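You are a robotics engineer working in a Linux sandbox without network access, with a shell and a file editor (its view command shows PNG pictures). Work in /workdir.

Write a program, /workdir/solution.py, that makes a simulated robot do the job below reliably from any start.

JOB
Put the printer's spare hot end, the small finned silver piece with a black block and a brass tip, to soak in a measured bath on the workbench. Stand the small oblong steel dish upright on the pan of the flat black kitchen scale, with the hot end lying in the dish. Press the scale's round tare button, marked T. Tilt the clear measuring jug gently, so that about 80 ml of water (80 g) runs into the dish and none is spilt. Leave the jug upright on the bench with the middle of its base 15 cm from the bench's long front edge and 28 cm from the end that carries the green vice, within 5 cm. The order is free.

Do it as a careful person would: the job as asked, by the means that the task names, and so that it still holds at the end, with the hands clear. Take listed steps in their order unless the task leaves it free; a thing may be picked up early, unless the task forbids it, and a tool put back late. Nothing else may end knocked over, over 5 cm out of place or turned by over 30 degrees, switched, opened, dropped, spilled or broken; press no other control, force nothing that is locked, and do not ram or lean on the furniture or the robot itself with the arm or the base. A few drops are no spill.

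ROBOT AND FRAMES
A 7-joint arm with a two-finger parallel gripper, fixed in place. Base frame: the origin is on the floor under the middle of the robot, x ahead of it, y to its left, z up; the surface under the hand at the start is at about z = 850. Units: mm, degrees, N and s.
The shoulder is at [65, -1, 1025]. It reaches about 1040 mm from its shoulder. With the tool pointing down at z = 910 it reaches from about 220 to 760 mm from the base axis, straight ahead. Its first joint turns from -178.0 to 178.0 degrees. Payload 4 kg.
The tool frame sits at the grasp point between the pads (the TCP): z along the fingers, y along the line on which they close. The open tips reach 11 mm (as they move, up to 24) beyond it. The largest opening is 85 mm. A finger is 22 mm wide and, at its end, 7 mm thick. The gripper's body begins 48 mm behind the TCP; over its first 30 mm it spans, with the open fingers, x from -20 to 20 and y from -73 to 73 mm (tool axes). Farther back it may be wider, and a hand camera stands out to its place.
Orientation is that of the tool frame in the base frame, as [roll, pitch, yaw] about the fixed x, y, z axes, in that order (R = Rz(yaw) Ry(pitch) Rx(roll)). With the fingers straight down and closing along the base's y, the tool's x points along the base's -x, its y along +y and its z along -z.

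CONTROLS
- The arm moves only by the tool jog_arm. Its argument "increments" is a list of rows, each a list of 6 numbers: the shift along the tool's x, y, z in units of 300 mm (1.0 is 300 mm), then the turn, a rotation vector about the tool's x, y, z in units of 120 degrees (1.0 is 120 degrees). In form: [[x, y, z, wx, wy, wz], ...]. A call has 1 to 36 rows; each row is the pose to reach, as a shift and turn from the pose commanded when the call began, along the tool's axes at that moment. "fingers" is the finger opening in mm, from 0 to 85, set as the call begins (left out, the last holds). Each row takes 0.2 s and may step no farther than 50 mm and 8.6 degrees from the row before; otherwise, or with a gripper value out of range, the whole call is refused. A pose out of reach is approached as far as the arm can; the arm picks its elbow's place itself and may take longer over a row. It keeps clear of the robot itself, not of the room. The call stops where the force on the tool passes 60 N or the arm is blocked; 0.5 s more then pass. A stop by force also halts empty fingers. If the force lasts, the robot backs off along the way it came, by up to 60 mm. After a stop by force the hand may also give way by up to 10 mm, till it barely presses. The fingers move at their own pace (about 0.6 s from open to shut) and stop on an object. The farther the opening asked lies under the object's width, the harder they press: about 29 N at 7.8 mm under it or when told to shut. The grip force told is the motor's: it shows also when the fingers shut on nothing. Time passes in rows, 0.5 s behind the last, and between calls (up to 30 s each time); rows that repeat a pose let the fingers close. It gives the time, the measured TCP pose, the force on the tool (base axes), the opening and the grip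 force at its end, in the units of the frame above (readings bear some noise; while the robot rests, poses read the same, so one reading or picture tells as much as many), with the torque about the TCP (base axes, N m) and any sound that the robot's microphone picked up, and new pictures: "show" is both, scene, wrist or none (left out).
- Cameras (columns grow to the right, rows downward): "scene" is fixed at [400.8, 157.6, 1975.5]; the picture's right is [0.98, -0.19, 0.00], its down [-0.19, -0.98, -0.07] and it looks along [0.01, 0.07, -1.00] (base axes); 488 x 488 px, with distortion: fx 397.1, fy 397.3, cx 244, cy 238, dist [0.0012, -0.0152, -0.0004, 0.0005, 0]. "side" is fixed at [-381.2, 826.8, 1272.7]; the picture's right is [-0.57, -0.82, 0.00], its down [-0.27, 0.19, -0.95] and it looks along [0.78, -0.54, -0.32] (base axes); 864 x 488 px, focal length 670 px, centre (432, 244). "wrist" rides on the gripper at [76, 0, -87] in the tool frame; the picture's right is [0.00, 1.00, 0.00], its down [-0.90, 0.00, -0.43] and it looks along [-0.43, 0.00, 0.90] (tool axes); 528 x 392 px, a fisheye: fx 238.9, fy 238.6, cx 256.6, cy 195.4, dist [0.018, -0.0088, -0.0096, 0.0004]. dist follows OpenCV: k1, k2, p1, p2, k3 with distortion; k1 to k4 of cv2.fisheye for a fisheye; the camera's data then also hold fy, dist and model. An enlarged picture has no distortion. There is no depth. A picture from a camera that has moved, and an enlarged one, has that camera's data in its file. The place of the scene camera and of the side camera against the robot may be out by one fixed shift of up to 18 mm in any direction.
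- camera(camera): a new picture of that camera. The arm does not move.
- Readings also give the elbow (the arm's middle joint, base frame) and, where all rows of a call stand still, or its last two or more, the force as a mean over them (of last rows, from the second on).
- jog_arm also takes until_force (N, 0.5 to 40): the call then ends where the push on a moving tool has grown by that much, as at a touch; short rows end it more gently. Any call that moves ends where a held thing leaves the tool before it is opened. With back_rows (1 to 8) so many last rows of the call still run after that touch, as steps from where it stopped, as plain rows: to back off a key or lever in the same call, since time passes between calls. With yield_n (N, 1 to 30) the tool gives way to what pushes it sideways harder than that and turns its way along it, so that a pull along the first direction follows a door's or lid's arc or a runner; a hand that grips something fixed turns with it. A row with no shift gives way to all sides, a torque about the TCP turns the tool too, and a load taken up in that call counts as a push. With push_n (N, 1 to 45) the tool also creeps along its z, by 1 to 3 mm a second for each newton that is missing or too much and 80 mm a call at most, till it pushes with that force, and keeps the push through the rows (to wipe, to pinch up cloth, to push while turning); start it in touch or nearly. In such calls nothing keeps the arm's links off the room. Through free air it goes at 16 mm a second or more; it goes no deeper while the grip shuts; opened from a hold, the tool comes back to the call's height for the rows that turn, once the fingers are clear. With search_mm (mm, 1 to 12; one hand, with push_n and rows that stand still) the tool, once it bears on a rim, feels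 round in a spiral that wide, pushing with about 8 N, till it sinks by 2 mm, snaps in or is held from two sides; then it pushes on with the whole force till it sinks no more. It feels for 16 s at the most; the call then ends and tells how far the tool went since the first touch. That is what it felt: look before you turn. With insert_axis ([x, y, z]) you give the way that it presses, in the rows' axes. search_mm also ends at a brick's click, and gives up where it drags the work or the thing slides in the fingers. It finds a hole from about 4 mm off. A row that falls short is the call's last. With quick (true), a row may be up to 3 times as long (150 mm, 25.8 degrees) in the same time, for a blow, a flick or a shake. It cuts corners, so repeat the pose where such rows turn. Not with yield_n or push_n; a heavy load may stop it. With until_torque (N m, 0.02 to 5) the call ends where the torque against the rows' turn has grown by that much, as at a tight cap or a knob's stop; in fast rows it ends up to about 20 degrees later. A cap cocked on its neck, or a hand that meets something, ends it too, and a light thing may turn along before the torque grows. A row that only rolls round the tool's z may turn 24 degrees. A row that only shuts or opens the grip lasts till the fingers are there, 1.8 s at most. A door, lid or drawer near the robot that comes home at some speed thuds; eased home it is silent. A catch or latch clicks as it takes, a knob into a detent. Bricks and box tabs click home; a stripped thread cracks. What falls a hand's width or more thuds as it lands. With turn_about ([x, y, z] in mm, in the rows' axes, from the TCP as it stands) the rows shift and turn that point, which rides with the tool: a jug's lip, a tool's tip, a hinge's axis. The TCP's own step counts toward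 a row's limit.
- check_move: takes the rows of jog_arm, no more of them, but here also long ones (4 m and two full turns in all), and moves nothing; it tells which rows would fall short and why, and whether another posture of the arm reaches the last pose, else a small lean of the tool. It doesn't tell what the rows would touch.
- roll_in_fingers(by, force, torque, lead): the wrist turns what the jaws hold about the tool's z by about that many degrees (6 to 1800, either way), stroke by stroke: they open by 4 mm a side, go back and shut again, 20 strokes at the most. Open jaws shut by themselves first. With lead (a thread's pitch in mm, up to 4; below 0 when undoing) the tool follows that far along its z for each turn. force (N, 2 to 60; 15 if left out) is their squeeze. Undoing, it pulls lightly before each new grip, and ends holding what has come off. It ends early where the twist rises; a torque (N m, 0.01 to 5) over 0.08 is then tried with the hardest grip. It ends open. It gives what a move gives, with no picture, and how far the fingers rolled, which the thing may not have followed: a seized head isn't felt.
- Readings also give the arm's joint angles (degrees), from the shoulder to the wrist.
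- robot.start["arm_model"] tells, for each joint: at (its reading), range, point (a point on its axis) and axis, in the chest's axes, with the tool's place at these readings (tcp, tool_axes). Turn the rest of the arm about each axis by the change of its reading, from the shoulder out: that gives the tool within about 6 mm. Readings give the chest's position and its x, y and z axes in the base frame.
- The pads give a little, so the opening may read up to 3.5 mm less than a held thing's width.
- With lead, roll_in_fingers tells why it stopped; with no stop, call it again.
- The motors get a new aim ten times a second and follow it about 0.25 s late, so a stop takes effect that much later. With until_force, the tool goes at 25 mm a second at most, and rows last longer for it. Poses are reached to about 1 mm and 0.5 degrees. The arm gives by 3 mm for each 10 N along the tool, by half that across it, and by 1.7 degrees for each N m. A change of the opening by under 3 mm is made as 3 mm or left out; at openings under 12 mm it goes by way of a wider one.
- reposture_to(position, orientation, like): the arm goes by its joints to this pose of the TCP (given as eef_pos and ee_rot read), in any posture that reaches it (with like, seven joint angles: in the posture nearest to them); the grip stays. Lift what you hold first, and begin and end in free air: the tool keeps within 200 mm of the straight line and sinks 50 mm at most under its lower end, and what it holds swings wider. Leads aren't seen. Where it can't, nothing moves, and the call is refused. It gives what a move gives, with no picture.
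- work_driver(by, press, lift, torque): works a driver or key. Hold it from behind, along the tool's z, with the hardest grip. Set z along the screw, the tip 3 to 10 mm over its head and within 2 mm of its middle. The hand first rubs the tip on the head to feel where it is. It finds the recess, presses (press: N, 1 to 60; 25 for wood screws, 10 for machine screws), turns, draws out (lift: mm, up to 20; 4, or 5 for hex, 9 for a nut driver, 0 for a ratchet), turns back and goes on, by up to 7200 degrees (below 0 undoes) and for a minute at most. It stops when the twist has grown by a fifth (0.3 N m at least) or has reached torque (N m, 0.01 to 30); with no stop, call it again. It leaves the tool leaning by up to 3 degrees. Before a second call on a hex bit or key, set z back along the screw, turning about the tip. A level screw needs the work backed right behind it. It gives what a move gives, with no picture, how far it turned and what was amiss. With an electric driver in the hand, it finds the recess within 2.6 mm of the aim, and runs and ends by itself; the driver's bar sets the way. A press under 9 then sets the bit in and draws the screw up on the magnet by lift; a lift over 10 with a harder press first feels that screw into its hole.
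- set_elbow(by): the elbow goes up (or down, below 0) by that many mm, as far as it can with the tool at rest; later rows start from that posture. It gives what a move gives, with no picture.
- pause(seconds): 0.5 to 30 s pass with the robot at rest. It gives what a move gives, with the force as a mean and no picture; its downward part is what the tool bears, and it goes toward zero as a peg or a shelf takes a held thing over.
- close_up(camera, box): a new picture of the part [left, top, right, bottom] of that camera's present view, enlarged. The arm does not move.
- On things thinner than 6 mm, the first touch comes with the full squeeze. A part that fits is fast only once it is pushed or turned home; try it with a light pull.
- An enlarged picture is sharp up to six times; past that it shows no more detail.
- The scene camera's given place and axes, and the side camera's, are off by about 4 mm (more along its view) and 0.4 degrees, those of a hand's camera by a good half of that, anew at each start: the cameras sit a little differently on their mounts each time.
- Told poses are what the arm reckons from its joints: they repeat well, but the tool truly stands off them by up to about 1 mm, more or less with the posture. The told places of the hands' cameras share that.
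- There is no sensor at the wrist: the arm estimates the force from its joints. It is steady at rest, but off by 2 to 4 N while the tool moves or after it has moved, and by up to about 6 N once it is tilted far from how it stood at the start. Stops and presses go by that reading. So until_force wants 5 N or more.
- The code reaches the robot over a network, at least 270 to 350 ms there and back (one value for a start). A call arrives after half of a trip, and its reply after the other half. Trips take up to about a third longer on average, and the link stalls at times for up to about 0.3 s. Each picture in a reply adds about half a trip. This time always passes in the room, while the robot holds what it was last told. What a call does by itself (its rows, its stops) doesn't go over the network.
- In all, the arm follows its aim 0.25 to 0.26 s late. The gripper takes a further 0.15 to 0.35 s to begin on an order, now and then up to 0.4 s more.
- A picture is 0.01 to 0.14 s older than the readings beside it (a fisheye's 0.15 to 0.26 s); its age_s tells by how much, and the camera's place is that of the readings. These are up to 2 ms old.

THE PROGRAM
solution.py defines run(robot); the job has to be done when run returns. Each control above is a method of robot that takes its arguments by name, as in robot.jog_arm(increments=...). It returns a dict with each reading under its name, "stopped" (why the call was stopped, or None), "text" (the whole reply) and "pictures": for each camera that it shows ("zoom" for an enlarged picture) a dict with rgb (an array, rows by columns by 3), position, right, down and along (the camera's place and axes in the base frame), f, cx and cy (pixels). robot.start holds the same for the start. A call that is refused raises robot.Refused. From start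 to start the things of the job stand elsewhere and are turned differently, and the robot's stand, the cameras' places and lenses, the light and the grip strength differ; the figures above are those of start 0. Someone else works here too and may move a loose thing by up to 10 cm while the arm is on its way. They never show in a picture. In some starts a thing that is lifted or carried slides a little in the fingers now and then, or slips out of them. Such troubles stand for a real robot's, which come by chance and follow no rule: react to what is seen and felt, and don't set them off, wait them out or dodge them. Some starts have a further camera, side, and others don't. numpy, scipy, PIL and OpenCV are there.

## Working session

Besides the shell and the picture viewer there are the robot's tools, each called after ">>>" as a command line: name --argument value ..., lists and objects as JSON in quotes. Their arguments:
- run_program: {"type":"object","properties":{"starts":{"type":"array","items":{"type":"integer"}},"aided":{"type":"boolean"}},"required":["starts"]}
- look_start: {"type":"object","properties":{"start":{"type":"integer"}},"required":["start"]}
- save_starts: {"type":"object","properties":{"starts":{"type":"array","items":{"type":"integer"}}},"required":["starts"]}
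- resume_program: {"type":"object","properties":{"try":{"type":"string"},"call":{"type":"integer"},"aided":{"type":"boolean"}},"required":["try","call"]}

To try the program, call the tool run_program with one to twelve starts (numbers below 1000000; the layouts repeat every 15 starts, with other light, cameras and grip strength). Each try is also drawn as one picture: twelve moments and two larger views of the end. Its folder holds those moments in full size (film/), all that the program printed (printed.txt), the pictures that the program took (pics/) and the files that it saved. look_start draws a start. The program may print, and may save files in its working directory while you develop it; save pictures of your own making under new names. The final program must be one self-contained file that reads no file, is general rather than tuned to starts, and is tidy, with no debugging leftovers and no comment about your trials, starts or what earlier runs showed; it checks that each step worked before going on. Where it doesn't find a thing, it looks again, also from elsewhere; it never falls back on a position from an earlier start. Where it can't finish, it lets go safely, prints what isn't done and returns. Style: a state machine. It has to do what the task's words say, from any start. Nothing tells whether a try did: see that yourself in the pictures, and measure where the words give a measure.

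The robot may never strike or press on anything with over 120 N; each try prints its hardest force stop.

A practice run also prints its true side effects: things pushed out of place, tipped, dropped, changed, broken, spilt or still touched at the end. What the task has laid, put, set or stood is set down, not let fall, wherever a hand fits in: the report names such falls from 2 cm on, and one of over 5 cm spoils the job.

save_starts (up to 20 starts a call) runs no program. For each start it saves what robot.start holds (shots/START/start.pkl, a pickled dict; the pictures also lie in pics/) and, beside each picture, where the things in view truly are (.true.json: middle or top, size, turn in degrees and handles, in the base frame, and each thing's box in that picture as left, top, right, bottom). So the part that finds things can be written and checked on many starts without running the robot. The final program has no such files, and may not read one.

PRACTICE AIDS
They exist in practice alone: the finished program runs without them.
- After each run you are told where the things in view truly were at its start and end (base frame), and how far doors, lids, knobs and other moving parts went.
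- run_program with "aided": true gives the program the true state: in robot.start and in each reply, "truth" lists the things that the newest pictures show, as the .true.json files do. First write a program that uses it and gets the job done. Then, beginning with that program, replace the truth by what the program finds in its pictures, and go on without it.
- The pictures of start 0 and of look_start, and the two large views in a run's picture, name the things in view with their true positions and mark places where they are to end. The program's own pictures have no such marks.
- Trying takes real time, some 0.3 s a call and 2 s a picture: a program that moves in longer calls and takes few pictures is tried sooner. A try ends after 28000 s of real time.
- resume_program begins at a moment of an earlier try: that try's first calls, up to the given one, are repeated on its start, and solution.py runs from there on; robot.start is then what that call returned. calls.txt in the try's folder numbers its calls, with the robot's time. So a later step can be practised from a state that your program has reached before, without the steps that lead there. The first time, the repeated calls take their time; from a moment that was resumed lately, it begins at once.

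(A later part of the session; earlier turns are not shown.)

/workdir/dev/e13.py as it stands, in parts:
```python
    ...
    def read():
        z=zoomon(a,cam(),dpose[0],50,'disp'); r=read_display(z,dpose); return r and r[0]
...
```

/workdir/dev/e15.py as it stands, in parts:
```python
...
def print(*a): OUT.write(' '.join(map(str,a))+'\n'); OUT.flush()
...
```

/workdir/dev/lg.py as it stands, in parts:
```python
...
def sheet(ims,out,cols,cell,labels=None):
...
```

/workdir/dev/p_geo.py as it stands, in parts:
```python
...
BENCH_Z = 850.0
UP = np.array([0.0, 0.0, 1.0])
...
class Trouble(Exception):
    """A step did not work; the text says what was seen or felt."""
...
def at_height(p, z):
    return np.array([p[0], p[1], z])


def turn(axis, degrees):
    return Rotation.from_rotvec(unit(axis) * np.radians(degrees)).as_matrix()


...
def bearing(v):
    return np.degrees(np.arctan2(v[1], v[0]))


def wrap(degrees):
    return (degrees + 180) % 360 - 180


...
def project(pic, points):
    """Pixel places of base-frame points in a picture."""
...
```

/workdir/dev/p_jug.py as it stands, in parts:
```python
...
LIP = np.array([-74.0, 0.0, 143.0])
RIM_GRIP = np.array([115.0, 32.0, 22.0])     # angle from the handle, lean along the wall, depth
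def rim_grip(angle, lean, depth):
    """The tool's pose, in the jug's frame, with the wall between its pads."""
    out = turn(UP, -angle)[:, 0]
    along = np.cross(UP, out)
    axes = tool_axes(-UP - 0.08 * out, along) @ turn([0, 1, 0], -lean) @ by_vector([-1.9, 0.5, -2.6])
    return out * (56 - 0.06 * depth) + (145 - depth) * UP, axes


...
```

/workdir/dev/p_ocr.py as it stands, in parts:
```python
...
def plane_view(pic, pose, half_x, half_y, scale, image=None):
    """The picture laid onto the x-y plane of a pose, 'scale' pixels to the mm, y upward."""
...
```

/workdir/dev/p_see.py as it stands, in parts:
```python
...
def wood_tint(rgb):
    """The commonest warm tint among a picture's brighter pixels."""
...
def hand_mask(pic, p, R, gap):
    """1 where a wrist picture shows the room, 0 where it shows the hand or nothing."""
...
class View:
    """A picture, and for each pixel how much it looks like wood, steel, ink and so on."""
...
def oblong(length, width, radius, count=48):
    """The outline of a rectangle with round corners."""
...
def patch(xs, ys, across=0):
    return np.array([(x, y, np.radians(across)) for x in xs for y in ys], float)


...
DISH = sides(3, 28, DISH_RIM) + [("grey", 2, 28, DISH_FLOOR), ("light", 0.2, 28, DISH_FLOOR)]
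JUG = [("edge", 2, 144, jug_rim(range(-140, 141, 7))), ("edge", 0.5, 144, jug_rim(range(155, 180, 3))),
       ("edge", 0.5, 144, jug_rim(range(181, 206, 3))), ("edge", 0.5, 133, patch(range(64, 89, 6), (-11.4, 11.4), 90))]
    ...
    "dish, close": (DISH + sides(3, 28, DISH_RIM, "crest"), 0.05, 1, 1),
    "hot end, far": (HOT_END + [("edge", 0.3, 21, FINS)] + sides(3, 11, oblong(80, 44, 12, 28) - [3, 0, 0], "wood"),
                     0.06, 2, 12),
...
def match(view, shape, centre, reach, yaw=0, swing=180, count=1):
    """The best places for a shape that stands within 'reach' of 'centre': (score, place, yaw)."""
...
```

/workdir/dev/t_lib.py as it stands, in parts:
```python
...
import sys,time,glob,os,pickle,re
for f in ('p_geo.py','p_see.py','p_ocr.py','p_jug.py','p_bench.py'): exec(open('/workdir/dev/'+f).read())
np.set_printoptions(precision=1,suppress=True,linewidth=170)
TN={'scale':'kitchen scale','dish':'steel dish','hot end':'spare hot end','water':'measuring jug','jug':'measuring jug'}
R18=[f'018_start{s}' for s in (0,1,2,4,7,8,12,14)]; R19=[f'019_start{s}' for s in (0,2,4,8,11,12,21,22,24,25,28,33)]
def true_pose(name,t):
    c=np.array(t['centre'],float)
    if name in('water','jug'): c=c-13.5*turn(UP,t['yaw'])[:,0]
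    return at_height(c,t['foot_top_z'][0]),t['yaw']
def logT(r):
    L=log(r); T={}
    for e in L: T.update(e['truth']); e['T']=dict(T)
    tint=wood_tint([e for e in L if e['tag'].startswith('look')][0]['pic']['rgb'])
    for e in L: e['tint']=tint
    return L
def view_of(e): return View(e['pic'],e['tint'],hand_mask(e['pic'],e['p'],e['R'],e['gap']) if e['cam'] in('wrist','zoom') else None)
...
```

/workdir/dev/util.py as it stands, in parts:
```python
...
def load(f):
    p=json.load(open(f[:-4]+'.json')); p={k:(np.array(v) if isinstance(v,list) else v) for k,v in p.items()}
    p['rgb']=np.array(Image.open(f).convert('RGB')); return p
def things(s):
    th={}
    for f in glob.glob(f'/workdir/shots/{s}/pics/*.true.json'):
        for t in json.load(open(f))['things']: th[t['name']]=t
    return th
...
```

View /workdir/dev/m0.png

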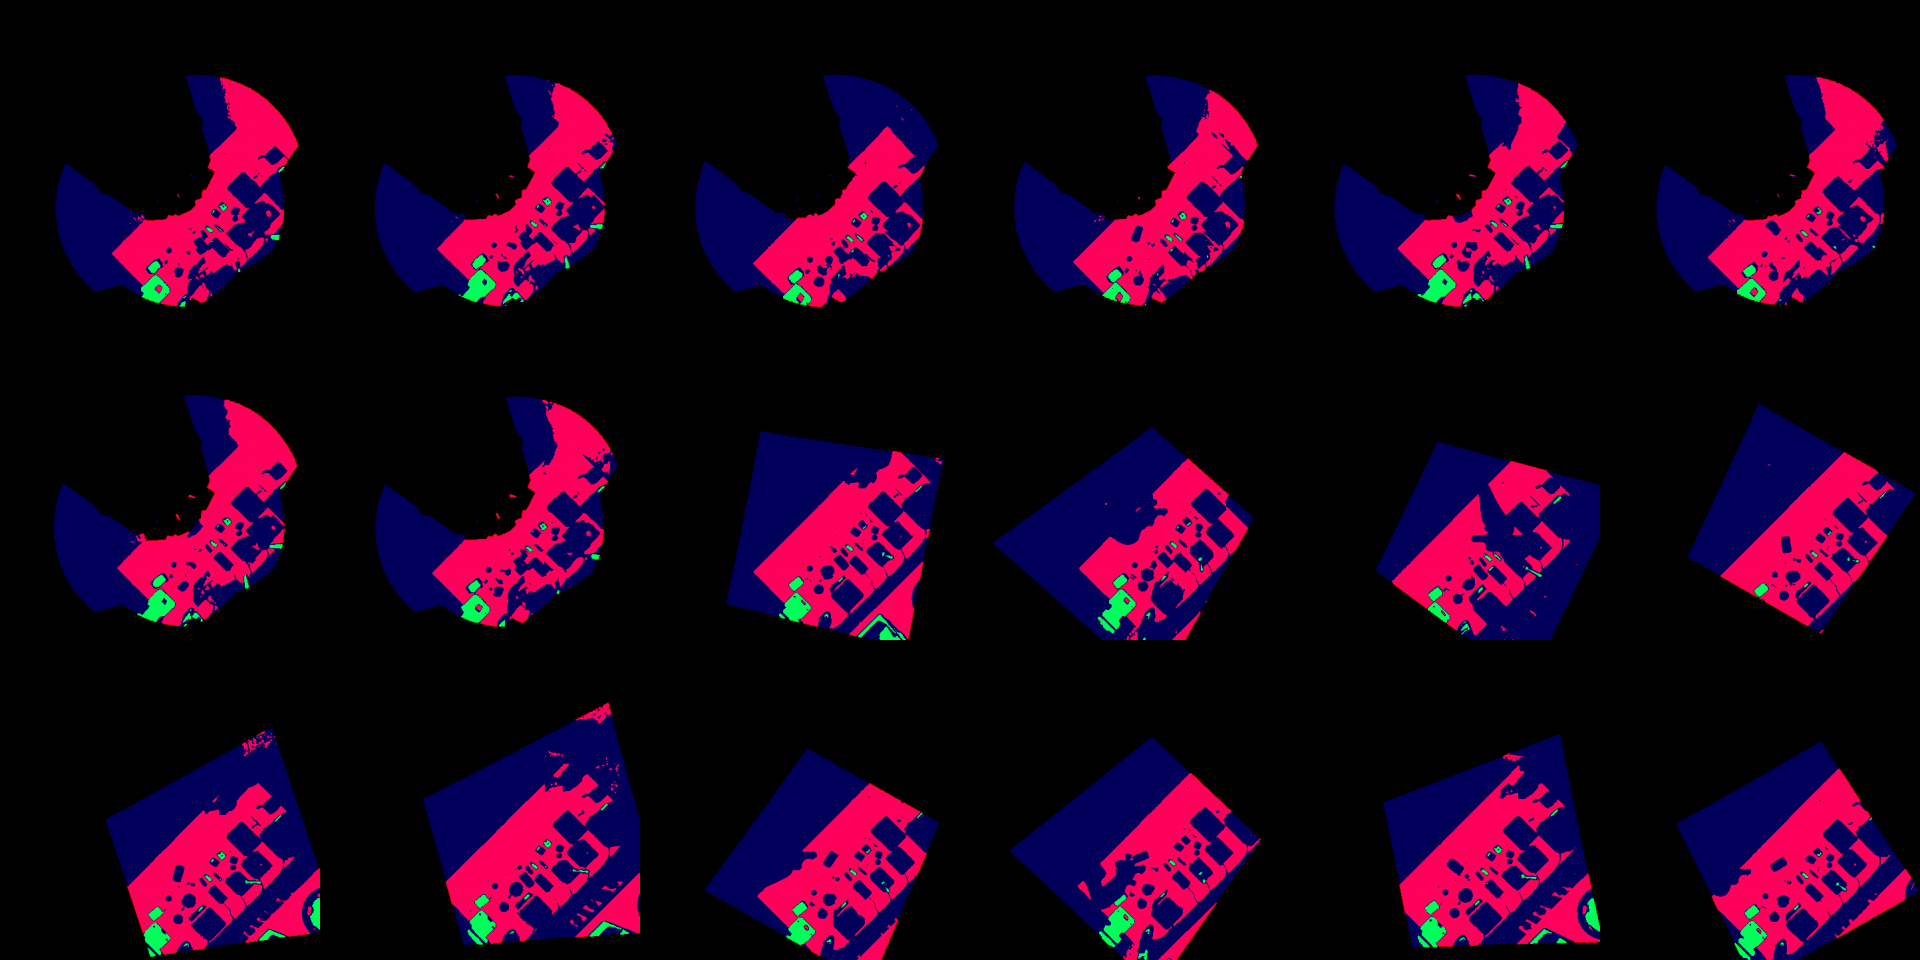

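```bash
cd /workdir/dev; cat > p_bench.py <<'E'


# --------------------------------------------------------------- the bench

CELL, CELLS = 5, 240


def bench_map(views):
    """Which cells of the bench's plane the views show, and which of them as wood or as green paint."""
    maps = [view.maps(BENCH_Z * UP, CELLS, CELL, {"wood", "green"}) for view in views]
    seen = sum(1 - m["hidden"] for m in maps)
    return seen > 0.6, *(largest_patch(sum(m[name] for m in maps) > 0.5 * seen + 0.03) for name in ("wood", "green"))


def largest_patch(mask):
    labels, count = ndimage.label(ndimage.binary_opening(mask, iterations=2))
    return labels == 1 + np.bincount(labels.ravel(), minlength=2)[1:].argmax()


def cell_places(mask):
    return np.column_stack([(np.argwhere(mask) - CELLS) * CELL, np.full(mask.sum(), BENCH_Z)])


def front_edge(views):
    """The straight edge of the wood that faces the robot: the direction into the bench, and the distance."""
    seen, wood, _ = bench_map(views)
    border = cell_places(wood & ~ndimage.binary_erosion(wood) & ndimage.binary_erosion(seen, iterations=4))
    wood, depths, lines = cell_places(wood), np.r_[-2000, 50:700:CELL], []
    for angle in np.arange(0, 360, 0.5):
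        inward = turn(UP, angle)[:, 0]
        on_line = np.convolve(np.histogram(border @ inward, depths[1:])[0], [1, 2, 1], "same") / 2
        in_front = np.cumsum(np.histogram(wood @ inward + 15, depths)[0])[:-1]
        merit = on_line - 0.02 * in_front
        lines.append((merit.max(), angle, depths[1 + merit.argmax()]))
    length, angle, depth = max(lines)
    if length * CELL < 200:
        raise Trouble("I do not see the bench's front edge")
    return turn(UP, angle)[:, 0], depth


def vice_corner(views, inward, depth):
    """The bench's front corner at the vice, and the direction of the front edge towards it."""
    seen, wood, vice = bench_map(views)
    if vice.sum() * CELL ** 2 < 8000:
        raise Trouble("I do not see the vice")
    wood, vice = cell_places(wood), cell_places(vice).mean(axis=0)
    along = np.cross(inward, UP) * np.sign((vice - wood.mean(axis=0)) @ np.cross(inward, UP))
    wood = wood[(np.abs((wood - vice) @ along) < 250) & (np.abs(wood @ inward - depth - 40) < 90)]
    if len(wood) > 500:
        corner = (np.percentile(wood @ along, 99) + CELL) * along + (np.percentile(wood @ inward, 1) - CELL) * inward
        beyond = corner + np.outer([30, 30, -40, -120], along) + np.outer([30, 100, -25, -25], inward)
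        if seen[tuple((np.round(beyond[:, :2] / CELL).astype(int) + CELLS).clip(0, 2 * CELLS).T)].all():
            return at_height(corner, BENCH_Z), along
    raise Trouble("I do not see the bench's corner at the vice")
E
cat > t6.py <<'E'
from t_lib import *
U=np.array([1,-1,0])/2**.5; V=np.array([1,1,0])/2**.5
for r in R18:
    L=logT(r); wb=L[-1]['T']['workbench']; wb=np.array(wb.get('top',wb.get('centre'))); t0=time.time()
    pic=[e for e in L if e['cam']=='scene'][0]['pic']; inw,d=front_edge([View(pic,wood_tint(pic['rgb']))])
    vs=[view_of(e) for e in L if re.fullmatch(r'look\d',e['tag'])]
    c,al=vice_corner(vs,inw,d); g=c-280*al+150*inw
    print(r,'%.1f'%bearing(inw),'%.1f'%bearing(al),'corner %.0f %.0f'%((c-wb)@U,(c-wb)@V),'goal %.0f %.0f'%((g-wb)@U,(g-wb)@V),'%.1fs'%(time.time()-t0))
for s in range(20):
    pic=load(f'/workdir/shots/{s}/pics/000_scene.png'); inw,e=front_edge([View(pic,wood_tint(pic['rgb']))]); wb=things(s)['workbench']; wb=np.array(wb.get('top',wb.get('centre')))
    print(s,bearing(inw).round(1),round(e-wb@V),end=' | ')
E
python t6.py
```

```text
018_start0 45.0 -45.0 corner 718 -294 goal 438 -144 1.3s
018_start1 45.5 -44.5 corner 715 -293 goal 434 -146 1.2s
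018_start2 45.5 -44.5 corner 714 -285 goal 433 -137 1.0s
018_start4 45.0 -45.0 corner 707 -292 goal 427 -142 1.2s
018_start7 45.5 -44.5 corner 712 -291 goal 430 -143 1.0s
018_start8 45.0 -45.0 corner 711 -294 goal 431 -144 1.2s
018_start12 45.5 -44.5 corner 712 -297 goal 430 -149 1.1s
018_start14 45.0 -45.0 corner 715 -295 goal 435 -145 1.1s
0 45.0 -290 | 1 45.5 -285 | 2 45.5 -306 | 3 45.0 -280 | 4 45.0 -296 | 5 44.5 -275 | 6 45.0 -300 | 7 45.5 -300 | 8 45.0 -295 | 9 45.0 -280 | 10 45.0 -300 | 11 45.0 -290 | 12 45.5 -295 | 13 45.0 -285 | 14 45.0 -295 | 15 45.0 -295 | 16 45.0 -305 | 17 45.0 -306 | 18 44.5 -295 | 19 45.0 -275 | 
```

```bash
cd /workdir/dev; python - <<'E'
s=open('p_see.py').read()
s=s.replace('''JUG = [("edge", 2''','''DISH_FRONT = [("crest", 1, 28, patch(range(first, first + 26, 5), [-29])) for first in (-45, -13, 19)] + [
    ("crest", 1, 28, oblong(113, 58, 8, 160)[-16:-9]), ("dark", 1, 28, patch(range(-45, 60, 10), (-34, -42)))]
JUG = [("edge", 2''')
s=s.replace('''    "hot end, far"''','''    "dish front": (DISH_FRONT, 0.08, 1.2, 2),
    "hot end, far"''')
open('p_see.py','w').write(s)
E
cat > t8.py <<'E'
from t_lib import *
print(DISH_FRONT[3][3])
for r in ['019_start0','019_start11','019_start22','019_start25','019_start28','019_start12','018_start1','018_start7','018_start14','018_start0']:
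    L=logT(r); out=[]
    for e in [e for e in L if e['tag'].startswith('tilt jug')][:8]:
        P,yaw=true_pose('dish',e['T'][TN['dish']]); v=view_of(e); t0=time.time()
        F=match(v,'dish front',P,45,-45,24,count=2); f=F[0]; d=turn(UP,45)@(f[1]-P)
        out.append('%.2f/%.2f %.0f,%.0f,%.0f'%(f[0],F[1][0],d[0],d[1],wrap(2*(f[2]-yaw))/2))
    print(r,' | '.join(out),'%.2f'%(time.time()-t0))
E
python t8.py
```

```text
[[ 56.5 -11.8  -0. ]
 [ 56.5  -9.7  -0. ]
 [ 56.5  -7.7  -0. ]
 [ 56.5  -5.6  -0. ]
 [ 56.5  -3.6  -0. ]
 [ 56.5  -1.5  -0. ]
 [ 56.5   0.6  -0. ]]
019_start0 0.74/0.64 10,-0,0 | 0.67/0.59 7,0,0 | 0.68/0.59 6,1,0 | 0.64/0.59 7,0,0 | 0.69/0.58 5,-0,0 | 0.74/0.59 2,-0,0 | 0.74/0.60 3,1,0 | 0.74/0.60 1,1,0 0.03
019_start11 0.76/0.50 7,-2,0 | 0.64/0.56 -4,-1,0 | 0.65/0.58 -4,-1,0 | 0.63/0.59 -5,-2,0 | 0.59/0.56 -8,-1,0 | 0.67/0.58 -5,-2,0 | 0.58/0.54 -25,-0,-2 | 0.60/0.57 -4,-1,0 0.03
019_start22 0.70/0.63 6,-1,-2 | 0.67/0.59 4,-1,0 | 0.64/0.59 3,-1,0 | 0.65/0.60 4,-1,0 | 0.67/0.57 4,-1,0 | 0.70/0.59 4,-1,0 | 0.66/0.59 3,-1,0 | 0.67/0.60 21,-1,0 0.03
019_start25 0.57/0.49 -2,-10,-15 | 0.49/0.47 -52,-9,-9 | 0.47/0.47 -52,-9,-9 | 0.47/0.46 -52,-9,-9 | 0.49/0.48 1,3,-1 | 0.49/0.47 2,3,-3 | 0.54/0.48 25,-2,-1 | 0.48/0.47 1,3,-3 0.03
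019_start28 0.71/0.54 6,4,0 | 0.60/0.56 -8,4,-2 | 0.59/0.55 -25,3,0 | 0.60/0.57 -25,3,2 | 0.64/0.61 -9,4,-2 | 0.63/0.60 -8,4,-2 | 0.64/0.61 36,3,0 | 0.61/0.58 -8,4,-2 0.03
019_start12 0.73/0.51 8,-2,0 | 0.58/0.58 39,-2,0 | 0.58/0.51 -28,-1,-2 | 0.58/0.53 39,-2,-2 | 0.57/0.56 39,-2,-2 | 0.58/0.58 -30,-1,-2 | 0.61/0.56 39,-2,0 | 0.57/0.55 37,-2,-2 0.03
018_start1 0.64/0.58 11,-1,2 | 0.61/0.55 -3,-1,0 0.05
018_start7 0.61/0.55 15,0,0 | 0.60/0.53 14,-0,0 0.04
018_start14 0.70/0.53 12,0,0 | 0.64/0.52 4,-1,0 0.04
018_start0  0.21
```

```bash
cd /workdir/dev; python - <<'E'
s=open('p_see.py').read()
a=s.index('DISH_FRONT = '); b=s.index('JUG = [("edge", 2')
s=s[:a]+'''DISH_CORNER = np.array([point for point in oblong(113, 58, 8, 240) if point[0] > 49 and point[1] < -21])
DISH_FRONT = [("crest", 1, 28, patch(range(first, first + 26, 5), [-29])) for first in (-42, -10, 22)] + [
    ("crest", 1, 28, DISH_CORNER), ("edge", 1, 28, DISH_CORNER), ("dark", 1, 28, patch(range(-45, 60, 10), (-34, -42)))]
'''+s[b:]
open('p_see.py','w').write(s)
E
python t8.py | tail -10; cat > v6.py <<'E'
from t_lib import *
ims=[]
for r in ['019_start0','019_start11','019_start25','019_start28','019_start12']:
    L=logT(r)
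    for e in [e for e in L if e['tag'].startswith('tilt jug')][:2]:
        P,yaw=true_pose('dish',e['T'][TN['dish']]); ims.append(1.3*plane_view(e['pic'],(P+28*UP,turn(UP,-45)),95,55,2))
sheet(ims,'m0.png',4,380)
E
python v6.py
```

```text
019_start0 0.76/0.54 7,0,0 | 0.84/0.53 5,-0,0 | 0.81/0.52 5,-0,0 | 0.83/0.52 5,-0,0 | 0.83/0.52 5,-0,0 | 0.85/0.52 5,-0,0 | 0.82/0.55 5,-0,0 | 0.84/0.53 6,1,0 0.03
019_start11 0.56/0.43 -7,-2,-2 | 0.77/0.54 3,-2,0 | 0.80/0.54 4,-1,0 | 0.80/0.53 2,-2,0 | 0.79/0.53 3,-1,0 | 0.80/0.53 3,-2,0 | 0.79/0.53 3,-1,0 | 0.79/0.53 3,-1,0 0.03
019_start22 0.72/0.55 -1,-1,-2 | 0.75/0.52 3,-1,0 | 0.80/0.52 1,-1,0 | 0.79/0.51 1,-1,0 | 0.83/0.52 1,-1,0 | 0.74/0.51 1,-1,0 | 0.80/0.52 1,-1,0 | 0.77/0.53 3,-1,0 0.03
019_start25 0.46/0.45 12,-2,-9 | 0.47/0.44 -13,6,-3 | 0.44/0.43 -57,-6,-13 | 0.45/0.43 -11,6,-3 | 0.45/0.44 -57,-6,-13 | 0.48/0.43 -9,4,-1 | 0.45/0.45 -14,7,-3 | 0.47/0.44 -13,6,-3 0.03
019_start28 0.59/0.59 -13,4,-2 | 0.72/0.50 2,3,0 | 0.69/0.50 2,3,0 | 0.67/0.49 2,3,0 | 0.70/0.50 0,3,0 | 0.74/0.51 2,3,0 | 0.71/0.50 2,3,0 | 0.70/0.50 2,3,0 0.03
019_start12 0.61/0.57 -12,-2,0 | 0.73/0.52 0,-2,0 | 0.72/0.51 0,-2,0 | 0.68/0.48 0,-2,0 | 0.70/0.50 0,-2,0 | 0.75/0.52 -2,-2,0 | 0.73/0.50 0,-2,0 | 0.71/0.49 0,-2,0 0.03
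018_start1 0.70/0.50 1,-1,0 | 0.66/0.51 -1,-1,0 0.05
018_start7 0.70/0.48 2,-0,0 | 0.65/0.49 0,0,0 0.05
018_start14 0.74/0.49 3,0,0 | 0.68/0.49 1,-1,0 0.05
018_start0  0.22
```

View /workdir/dev/m0.png

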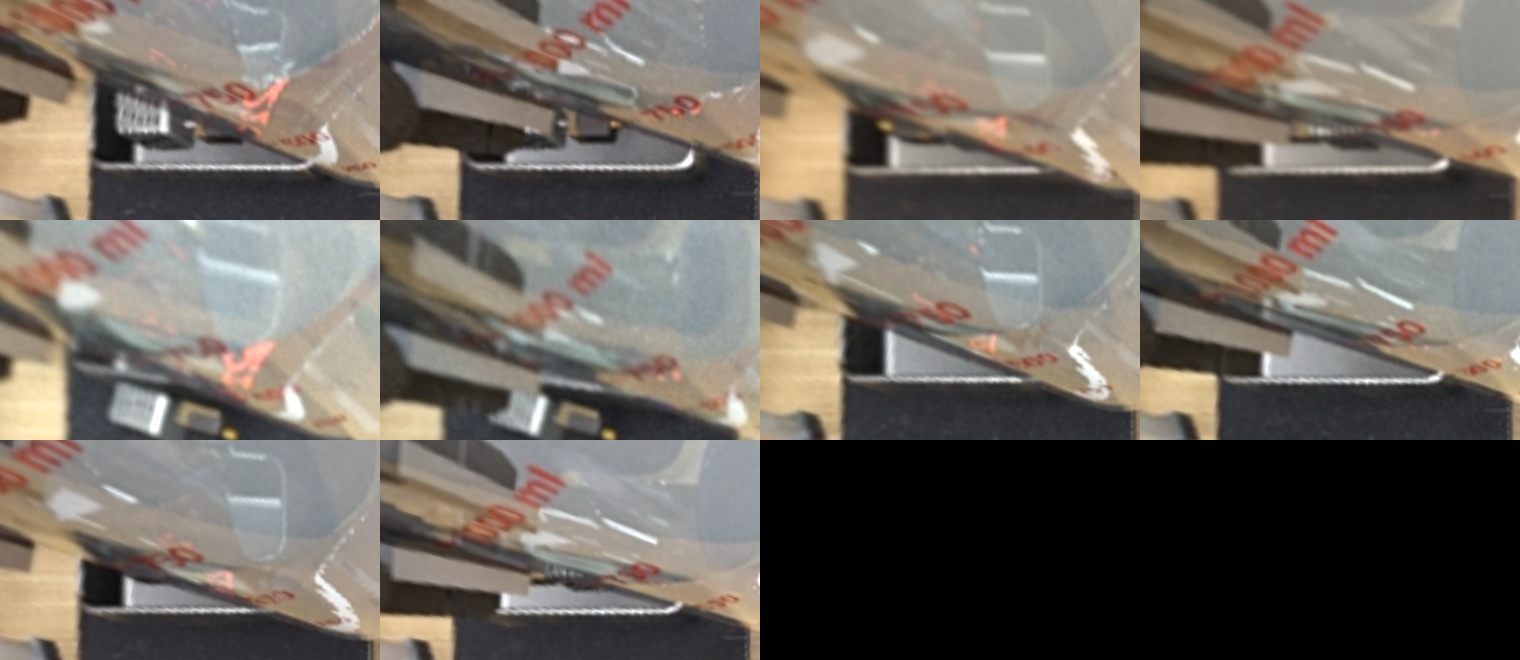

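```bash
cd /workdir; grep -h "hot clear" runs/019_*/out.txt | cut -c1-80; grep -h "^lay\|^set\|^dish\|^hot t\|^down" runs/019_start{0,4,11,12,22,28}/out.txt | cut -c1-175; grep -n "button" -A4 dev/e14.py | cut -c1-260; sed -n 46,58p dev/e14.py | cut -c1-260; cd dev; cat > t9.py <<'E'
from t_lib import *
L=logT('019_start0'); e=[e for e in L if e['tag']=='tilt jug'][1]; w=e['pic']
mount={k:e['R'].T@(w[k]-(e['p'] if k=='position' else 0)) for k in ('position','right','down','along')}
S=np.eye(3); h,G=rim_grip(*RIM_GRIP)
for th in range(20,75,5):
    Q=turn([0,1,0],-th); c,s=np.cos(np.radians(th)),np.sin(np.radians(th)); lip=np.array([-5,28,880+143*c-22*s+np.interp(th,[20,35],[30,0])]); o=lip-Q@LIP
    p,R=o+Q@h,Q@G; pic=dict(w,**{k:R@v+(p if k=='position' else 0) for k,v in mount.items()}); m=hand_mask(pic,p,R,8)
    a=np.radians(np.arange(0,360,10)); ring=np.stack([np.cos(a),np.sin(a),0*a],1); J=np.vstack([ring*51,ring*59+145*UP]); hull=cv2.convexHull(project(pic,o+J@Q.T).astype(np.float32))
    px=project(pic,np.array([[-30,-86,868],[30,-86,868],[55,2,896],[0,-1,896],[-40,-1,896.]]))
    print(th,np.round(px[:2]).tolist(),[int(m[int(y),int(x)]) for x,y in px],[round(cv2.pointPolygonTest(hull,(float(x),float(y)),True)) for x,y in px[2:]],'tcp',p)
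E
python t9.py
```

```text
hot clear 24.220098221570296 -1 0 0 -1 15.961313572849463
hot clear 9.976998961209446 1 -6 0 -1 117.59518226420732
hot clear 484.216726778625 1 0 0 -1 58.147532824389174
hot clear 12.20791281526192 -1 -6 -22 1 36.695833563193986
hot clear 14.596933532976983 -1 -6 12 -1 -2.214390465195919
hot clear 3.7453241279138325 -1 -11 22 -1 53.39565442155879
hot clear 2.3266430661407043 -1 -11 12 -1 44.173280174466726
hot clear 3.04898771045508 -1 -11 12 -1 55.68448573746895
hot clear 2.3266430661407043 -1 -11 12 -1 44.173280174466726
hot clear 3.2943026772800437 -1 -11 12 -1 50.07953503858704
hot clear 3.7453241279138325 -1 -11 22 -1 53.39565442155879
hot clear 3.2943026772800437 -1 -11 12 -1 53.30558449104751
hot clear 18.011248281742198 1 -11 0 -1 8.07102177042313
dish t 20.1 p [606.9, 328.9, 882.9] F [-0.9, -0.6, -0.6] M [0.14, -0.07, 0.17] gap 2.8 24.0 q [ 32.  67.  -1.  24.   3. 101.   9.] None
set t 38.3 p [224.0, 631.5, 901.1] F [0.5, 0.6, 0.2] M [0.07, 0.15, 0.05] gap 2.8 24.1 q [ 75.  64. -24.  29.  30.  97.  49.] stopped in row 6: the force on the tool changed b
hot t 64.3 p [536.0, 252.1, 882.8] F [0.2, 0.4, -0.8] M [-0.09, -0.08, 0.13] gap 22.0 28.7 q [23. 40. -8. 81.  6. 60. 11.] None
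lay t 82.5 p [223.8, 671.6, 912.1] F [-1.9, -0.2, 0.9] M [0.1, -0.23, -0.07] gap 22.0 28.8 q [ 71.  66. -30.  23.  27.  94.  53.] stopped in row 12: the force on the tool chan
down t 185.3 p [554.4, -74.6, 977.9] F [-1.8, 1.8, -5.2] M [-0.18, 0.16, -0.03] gap 5.6 27.9 q [-22.  36.  -3.  72. -18.  83. -48.] stopped in row 10: the force on the tool ch
dish t 21.3 p [562.4, 165.9, 882.2] F [0.8, -1.3, 2.0] M [0.08, 0.29, -0.04] gap 2.8 23.1 q [ 22.  38.   7.  83.  -5.  59. -30.] None
set t 40.2 p [299.0, 628.9, 902.5] F [1.1, -1.7, 1.2] M [0.39, 0.21, 0.0] gap 2.8 23.9 q [ 61.  61. -29.  36.  25.  86.  57.] stopped in row 5: the force on the tool changed b
hot t 66.9 p [631.7, 243.8, 883.6] F [1.4, -0.6, 2.8] M [0.03, 0.23, 0.03] gap 22.4 28.4 q [ 12.  41. -17.  82.  12.  43.  45.] None
lay t 85.7 p [298.5, 669.8, 904.7] F [1.4, -2.7, 2.7] M [0.25, 0.13, -0.08] gap 22.0 28.6 q [ 58.  65. -34.  29.  20.  84.  61.] stopped in row 13: the force on the tool chang
dish t 20.9 p [607.3, 329.6, 884.0] F [-1.0, -0.4, 1.0] M [0.19, -0.21, -0.02] gap 2.6 34.9 q [ 32.  67.  -2.  23.   3. 101.   9.] None
dish t 36.4 p [603.9, 328.9, 884.0] F [0.2, 0.2, 2.5] M [0.1, -0.09, 0.08] gap 2.6 34.9 q [30. 52. -3. 54.  3. 74.  7.] None
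set t 54.2 p [227.7, 627.8, 902.0] F [-0.2, -2.1, 2.4] M [0.31, -0.01, 0.1] gap 2.6 34.9 q [ 65.  57. -29.  46.  24.  81.  49.] stopped in row 6: the force on the tool changed
hot t 84.8 p [560.6, 231.2, 883.2] F [0.4, -0.8, 2.9] M [0.14, -0.02, 0.02] gap 22.1 39.7 q [ 15.  39. -14.  84.   7.  53. 112.] None
hot t 117.7 p [136.5, 497.7, 882.8] F [-0.7, -0.5, 2.5] M [0.11, -0.2, 0.03] gap 22.1 39.9 q [ 69.  37. -20.  88.  14.  57.  47.] None
lay t 132.1 p [246.9, 649.8, 905.0] F [-0.4, -0.7, 3.4] M [0.07, -0.12, 0.03] gap 22.1 40.0 q [ 70.  60. -16.  34.  14.  86.  56.] stopped in row 13: the force on the tool cha
down t 235.9 p [555.2, -76.5, 973.1] F [-2.2, -0.9, -3.1] M [-0.2, 0.16, -0.22] gap 6.9 39.6 q [-18.  40.  10.  68. -28.  91. -36.] stopped in row 9: the force on the tool cha
dish t 30.1 p [267.5, 222.1, 882.8] F [1.7, 0.5, -0.9] M [-0.03, 0.27, 0.08] gap 2.8 32.7 q [ 28.  16. -23. 125.  10.  41.  76.] None
set t 46.1 p [193.3, 663.5, 900.7] F [0.8, 0.1, -1.7] M [-0.06, 0.22, 0.01] gap 2.8 32.4 q [ 73.  61. -22.  35.  20.  86.  50.] stopped in row 7: the force on the tool changed
hot t 74.1 p [527.5, 306.9, 882.4] F [-0.2, 0.3, 0.2] M [-0.02, -0.04, 0.0] gap 22.0 38.3 q [40. 53. -6. 59. 22. 84. 29.] None
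lay t 94.8 p [218.2, 679.4, 903.4] F [-0.1, -0.9, 3.4] M [-0.07, 0.07, 0.1] gap 22.0 38.0 q [  71.   54.    8.   52.  -29.   69. -102.] None
down t 199.6 p [521.0, -39.9, 972.2] F [1.4, 0.8, -5.8] M [-0.22, 0.41, 0.06] gap 8.1 37.6 q [-14.  37.  13.  77. -31.  89. -34.] stopped in row 9: the force on the tool chang
dish t 24.6 p [406.3, 154.4, 882.8] F [-1.1, 0.8, 0.6] M [-0.24, -0.1, 0.11] gap 3.0 33.5 q [ 15.  23. -11. 113.   6.  45.  84.] None
set t 41.3 p [192.3, 663.7, 905.7] F [-1.1, 0.3, 0.9] M [-0.13, -0.27, 0.12] gap 3.0 33.8 q [ 74.  61. -20.  34.  17.  87.  51.] stopped in row 5: the force on the tool change
hot t 68.3 p [525.8, 279.5, 884.7] F [-1.4, -0.3, 1.9] M [0.0, -0.23, 0.01] gap 23.3 38.7 q [27. 31. -5. 99.  4. 34. 42.] None
lay t 88.4 p [192.9, 704.2, 911.3] F [-0.2, 0.5, 1.0] M [-0.11, 0.07, 0.0] gap 21.8 39.3 q [ 69.  63. -25.  30.  12.  82.  54.] stopped in row 12: the force on the tool change
down t 197.4 p [519.4, -40.8, 981.9] F [-1.8, 1.2, -5.7] M [-0.44, 0.17, 0.04] gap 5.5 37.7 q [-12.  32.  13.  80. -27.  84. -40.] stopped in row 9: the force on the tool chan
dish t 22.5 p [470.6, 150.1, 882.8] F [0.7, -0.1, 0.9] M [-0.13, 0.04, 0.12] gap 2.8 21.8 q [ 24.  28.   6. 102.  -4.  50. -25.] None
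set t 41.7 p [227.5, 628.6, 901.4] F [-0.4, 0.0, 0.2] M [-0.15, -0.18, 0.08] gap 2.8 22.1 q [ 65.  57. -30.  46.  25.  82.  49.] stopped in row 6: the force on the tool change
hot t 69.4 p [559.9, 244.0, 882.8] F [0.9, -1.3, 0.0] M [0.07, 0.06, 0.16] gap 0.0 22.3 q [ 15.  34. -14.  96.  10.  35.  42.] None
lay t 90.0 p [228.1, 670.1, 898.5] F [0.0, -1.6, 1.6] M [0.08, -0.22, 0.02] gap 0.0 21.9 q [ 61.  60. -33.  43.  19.  75.  54.] None
down t 196.6 p [556.3, -72.6, 973.1] F [0.2, -1.0, -4.7] M [-0.18, 0.11, -0.03] gap 7.5 26.4 q [-27.  42.  -8.  67. -19.  89. -45.] stopped in row 9: the force on the tool cha
    return (np.hypot(np.maximum(side,0),np.maximum(P[:,2]-995,0))-S[:,3]).min()
def main(robot):
    a=Arm(robot); rec(a,'start',robot.start)
    front=np.array(T['workbench'].get('top',T['workbench'].get('centre')))@V-290; endu=np.array(T['workbench'].get('top',T['workbench'].get('centre')))@U+710
    looks=[32,-12,-50]
    if a.p@U>46: looks=looks[::-1]
    for i,az in enumerate(looks):
        out=turn(UP,az)@V; C=at_height(SHOULDER+540*out,1260); p,R=view_pose(C,C-57*out-410*UP,out)
        if i==0: a.unfold(p,R); a.fingers(0)
        else: a.travel(p,R,1100)
        say(a,'look'); snap(a,'look%d'%i)
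        rec(a,'lookz%d'%i,robot.close_up(camera='wrist',box=[110,0,404,294]))
    sc=near(a,'kitchen scale',135,330); sc=np.array(sc['centre']); pan=at_height(sc+18*V,868); btn=at_height(sc+55*U-86*V,871); disp=at_height(sc-86*V,868)
20 [[358.0, 181.0], [352.0, 134.0]] [1, 1, 1, 1, 1] [3, -17, -26] tcp [  49.7  -21.6 1035.5]
25 [[362.0, 200.0], [356.0, 151.0]] [1, 1, 1, 1, 0] [1, -18, -27] tcp [  49.6  -21.6 1023.7]
30 [[365.0, 219.0], [359.0, 168.0]] [1, 1, 1, 0, 0] [1, -18, -27] tcp [  49.1  -21.6 1011. ]
35 [[368.0, 238.0], [363.0, 184.0]] [1, 1, 1, 0, 0] [2, -16, -25] tcp [ 48.2 -21.6 997.3]
40 [[369.0, 251.0], [365.0, 196.0]] [1, 1, 1, 0, 0] [1, -16, -24] tcp [ 46.8 -21.6 992.8]
45 [[371.0, 265.0], [367.0, 207.0]] [1, 1, 1, 0, 0] [1, -15, -23] tcp [ 45.1 -21.6 987.4]
50 [[373.0, 278.0], [369.0, 218.0]] [1, 1, 1, 0, 0] [1, -14, -21] tcp [ 43.  -21.6 981.2]
55 [[374.0, 291.0], [371.0, 227.0]] [0, 1, 1, 0, 0] [3, -11, -23] tcp [ 40.6 -21.6 974.2]
60 [[376.0, 303.0], [372.0, 236.0]] [0, 1, 1, 0, 0] [5, -8, -29] tcp [ 37.8 -21.6 966.5]
65 [[378.0, 315.0], [374.0, 243.0]] [0, 1, 1, 0, 0] [7, -3, -36] tcp [ 34.6 -21.6 958.2]
70 [[379.0, 325.0], [376.0, 249.0]] [0, 1, 1, 1, 0] [11, 2, -44] tcp [ 31.2 -21.6 949.2]
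```

```bash
cd /workdir; sed -n 78,88p dev/e14.py | cut -c1-330; cat runs/019_start28/out.txt | grep -n "MOVED\|hot t\|TROUBLE" | cut -c1-200; python - <<'E'
import pickle
s=pickle.load(open('/workdir/shots/0/start.pkl','rb'))
print([ (j['range']) for j in s['arm_model']['joints']] if 'joints' in s['arm_model'] else s['arm_model'])
print({k:(v if k!='rgb' else v.shape) for k,v in s['pictures']['wrist'].items()})
E
```

```text
            R=tool_axes(-UP,s*e)@turn([1,0,0],roll)@turn([0,1,0],lean); g=at_height(np.array(h['centre'])+16*e,855+abs(roll)*.2+abs(lean)*.17)-TIP*R[:,2]
            R2=tool_axes(-UP,f*U)@turn([0,1,0],lean); g2=spot+(-18+16*s*f)*U+(2+5+abs(lean)*.17)*UP-TIP*R2[:,2]
            if ok(g,R) and ok(g2,R2,42): c.append((min(15,clear_of_jug(g,R))-abs(wrist_twist(g,R))/40-abs(wrist_twist(g2,R2))/40-abs(roll)/3-abs(lean)/4+2*s*f,s,roll,lean,f,g,R,g2,R2))
    _,s,roll,lean,f,g,R,g2,R2=max(c,key=lambda x:x[0]); print('hot clear',clear_of_jug(g,R),s,roll,lean,f,wrist_twist(g,R))
    a.travel(g+55*UP,R,1060,fingers=36); snap(a,'pre hot'); a.move(g+25*UP); a.feel(g,step=5); a.fingers(0); say(a,'hot'); tr('spare hot end')
    a.move(g+50*UP,step=20); snap(a,'held hot'); tr('spare hot end'); say(a,'lifted')
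    g=g2; a.travel(g+42*UP,R2,1060); snap(a,'over hot'); tr('spare hot end'); a.move(g+28*UP); a.feel(g-6*UP,6); say(a,'lay'); a.fingers(a.gap+5); say(a,'open'); a.move(a.p+20*UP,step=10); snap(a,'left hot'); tr('steel dish'); a.move(a.p+20*UP)
    near(a,'steel dish',80,280); tr('spare hot end')
    R=tool_axes(-UP,unit(U+V)); a.travel(btn+(TIP+12)*UP,R,1000,fingers=0); a.feel(btn+(TIP-6)*UP,7,2); say(a,'press'); a.move(a.p+40*UP)
    snap(a,'tared')
    t=near(a,'measuring jug',115,400); o,Q,_=jug_truth(t); h,G=rim_grasp(); g,R=o+Q@h,Q@G
8:MOVED near spare hot end steel dish [247.0, 648.0, 918.0] -45.0 [247.0, 648.0, 882.0] -45.0
11:hot t 69.4 p [559.9, 244.0, 882.8] F [0.9, -1.3, 0.0] M [0.07, 0.06, 0.16] gap 0.0 22.3 q [ 15.  34. -14.  96.  10.  35.  42.] None
{'at': [76.63, 6.49, -0.02, 74.81, -0.01, 98.72, 103.32], 'range': [[-175.0, 175.0], [-126.0, 126.0], [-175.0, 175.0], [2.0, 145.0], [-175.0, 175.0], [-117.0, 117.0], [-175.0, 175.0]], 'point': [[60.0, 0.0, -128.4], [65.2, -1.2, 0.0], [76.9, 20.4, 209.0], [76.2, 45.0, 418.1], [117.6, 246.9, 449.6], [141.6, 348.9, 465.6], [141.4, 348.9, 298.2]], 'axis': [[0.0, 0.0, 1.0], [-0.9729, 0.2313, 0.0], [-0.0261, -0.1099, -0.9936], [-0.973, 0.2309, 0.0], [-0.2283, -0.9618, -0.1514], [-0.973, 0.2309, 0.0003], [0.0003, 0.0001, 1.0]], 'slides': [False, False, False, False, False, False, False], 'tcp': [141.4, 348.9, 156.1], 'tool_axes': [[-1.0, 0.0005, 0.0003], [0.0005, 1.0, -0.0001], [-0.0003, -0.0001, -1.0]]}
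{'position': array([  65.7,  348.5, 1268.2]), 'right': array([1.4e-03, 1.0e+00, 2.0e-04]), 'down': array([ 0.9029, -0.0013,  0.4297]), 'along': array([ 4.297e-01, -4.000e-04, -9.029e-01]), 'f': 238.9, 'cx': 256.6, 'cy': 195.4, 'fy': 238.6, 'dist': array([ 0.018 , -0.0088, -0.0096,  0.0004]), 'model': 'fisheye', 'age_s': 0.232, 'rgb': (392, 528, 3)}
```

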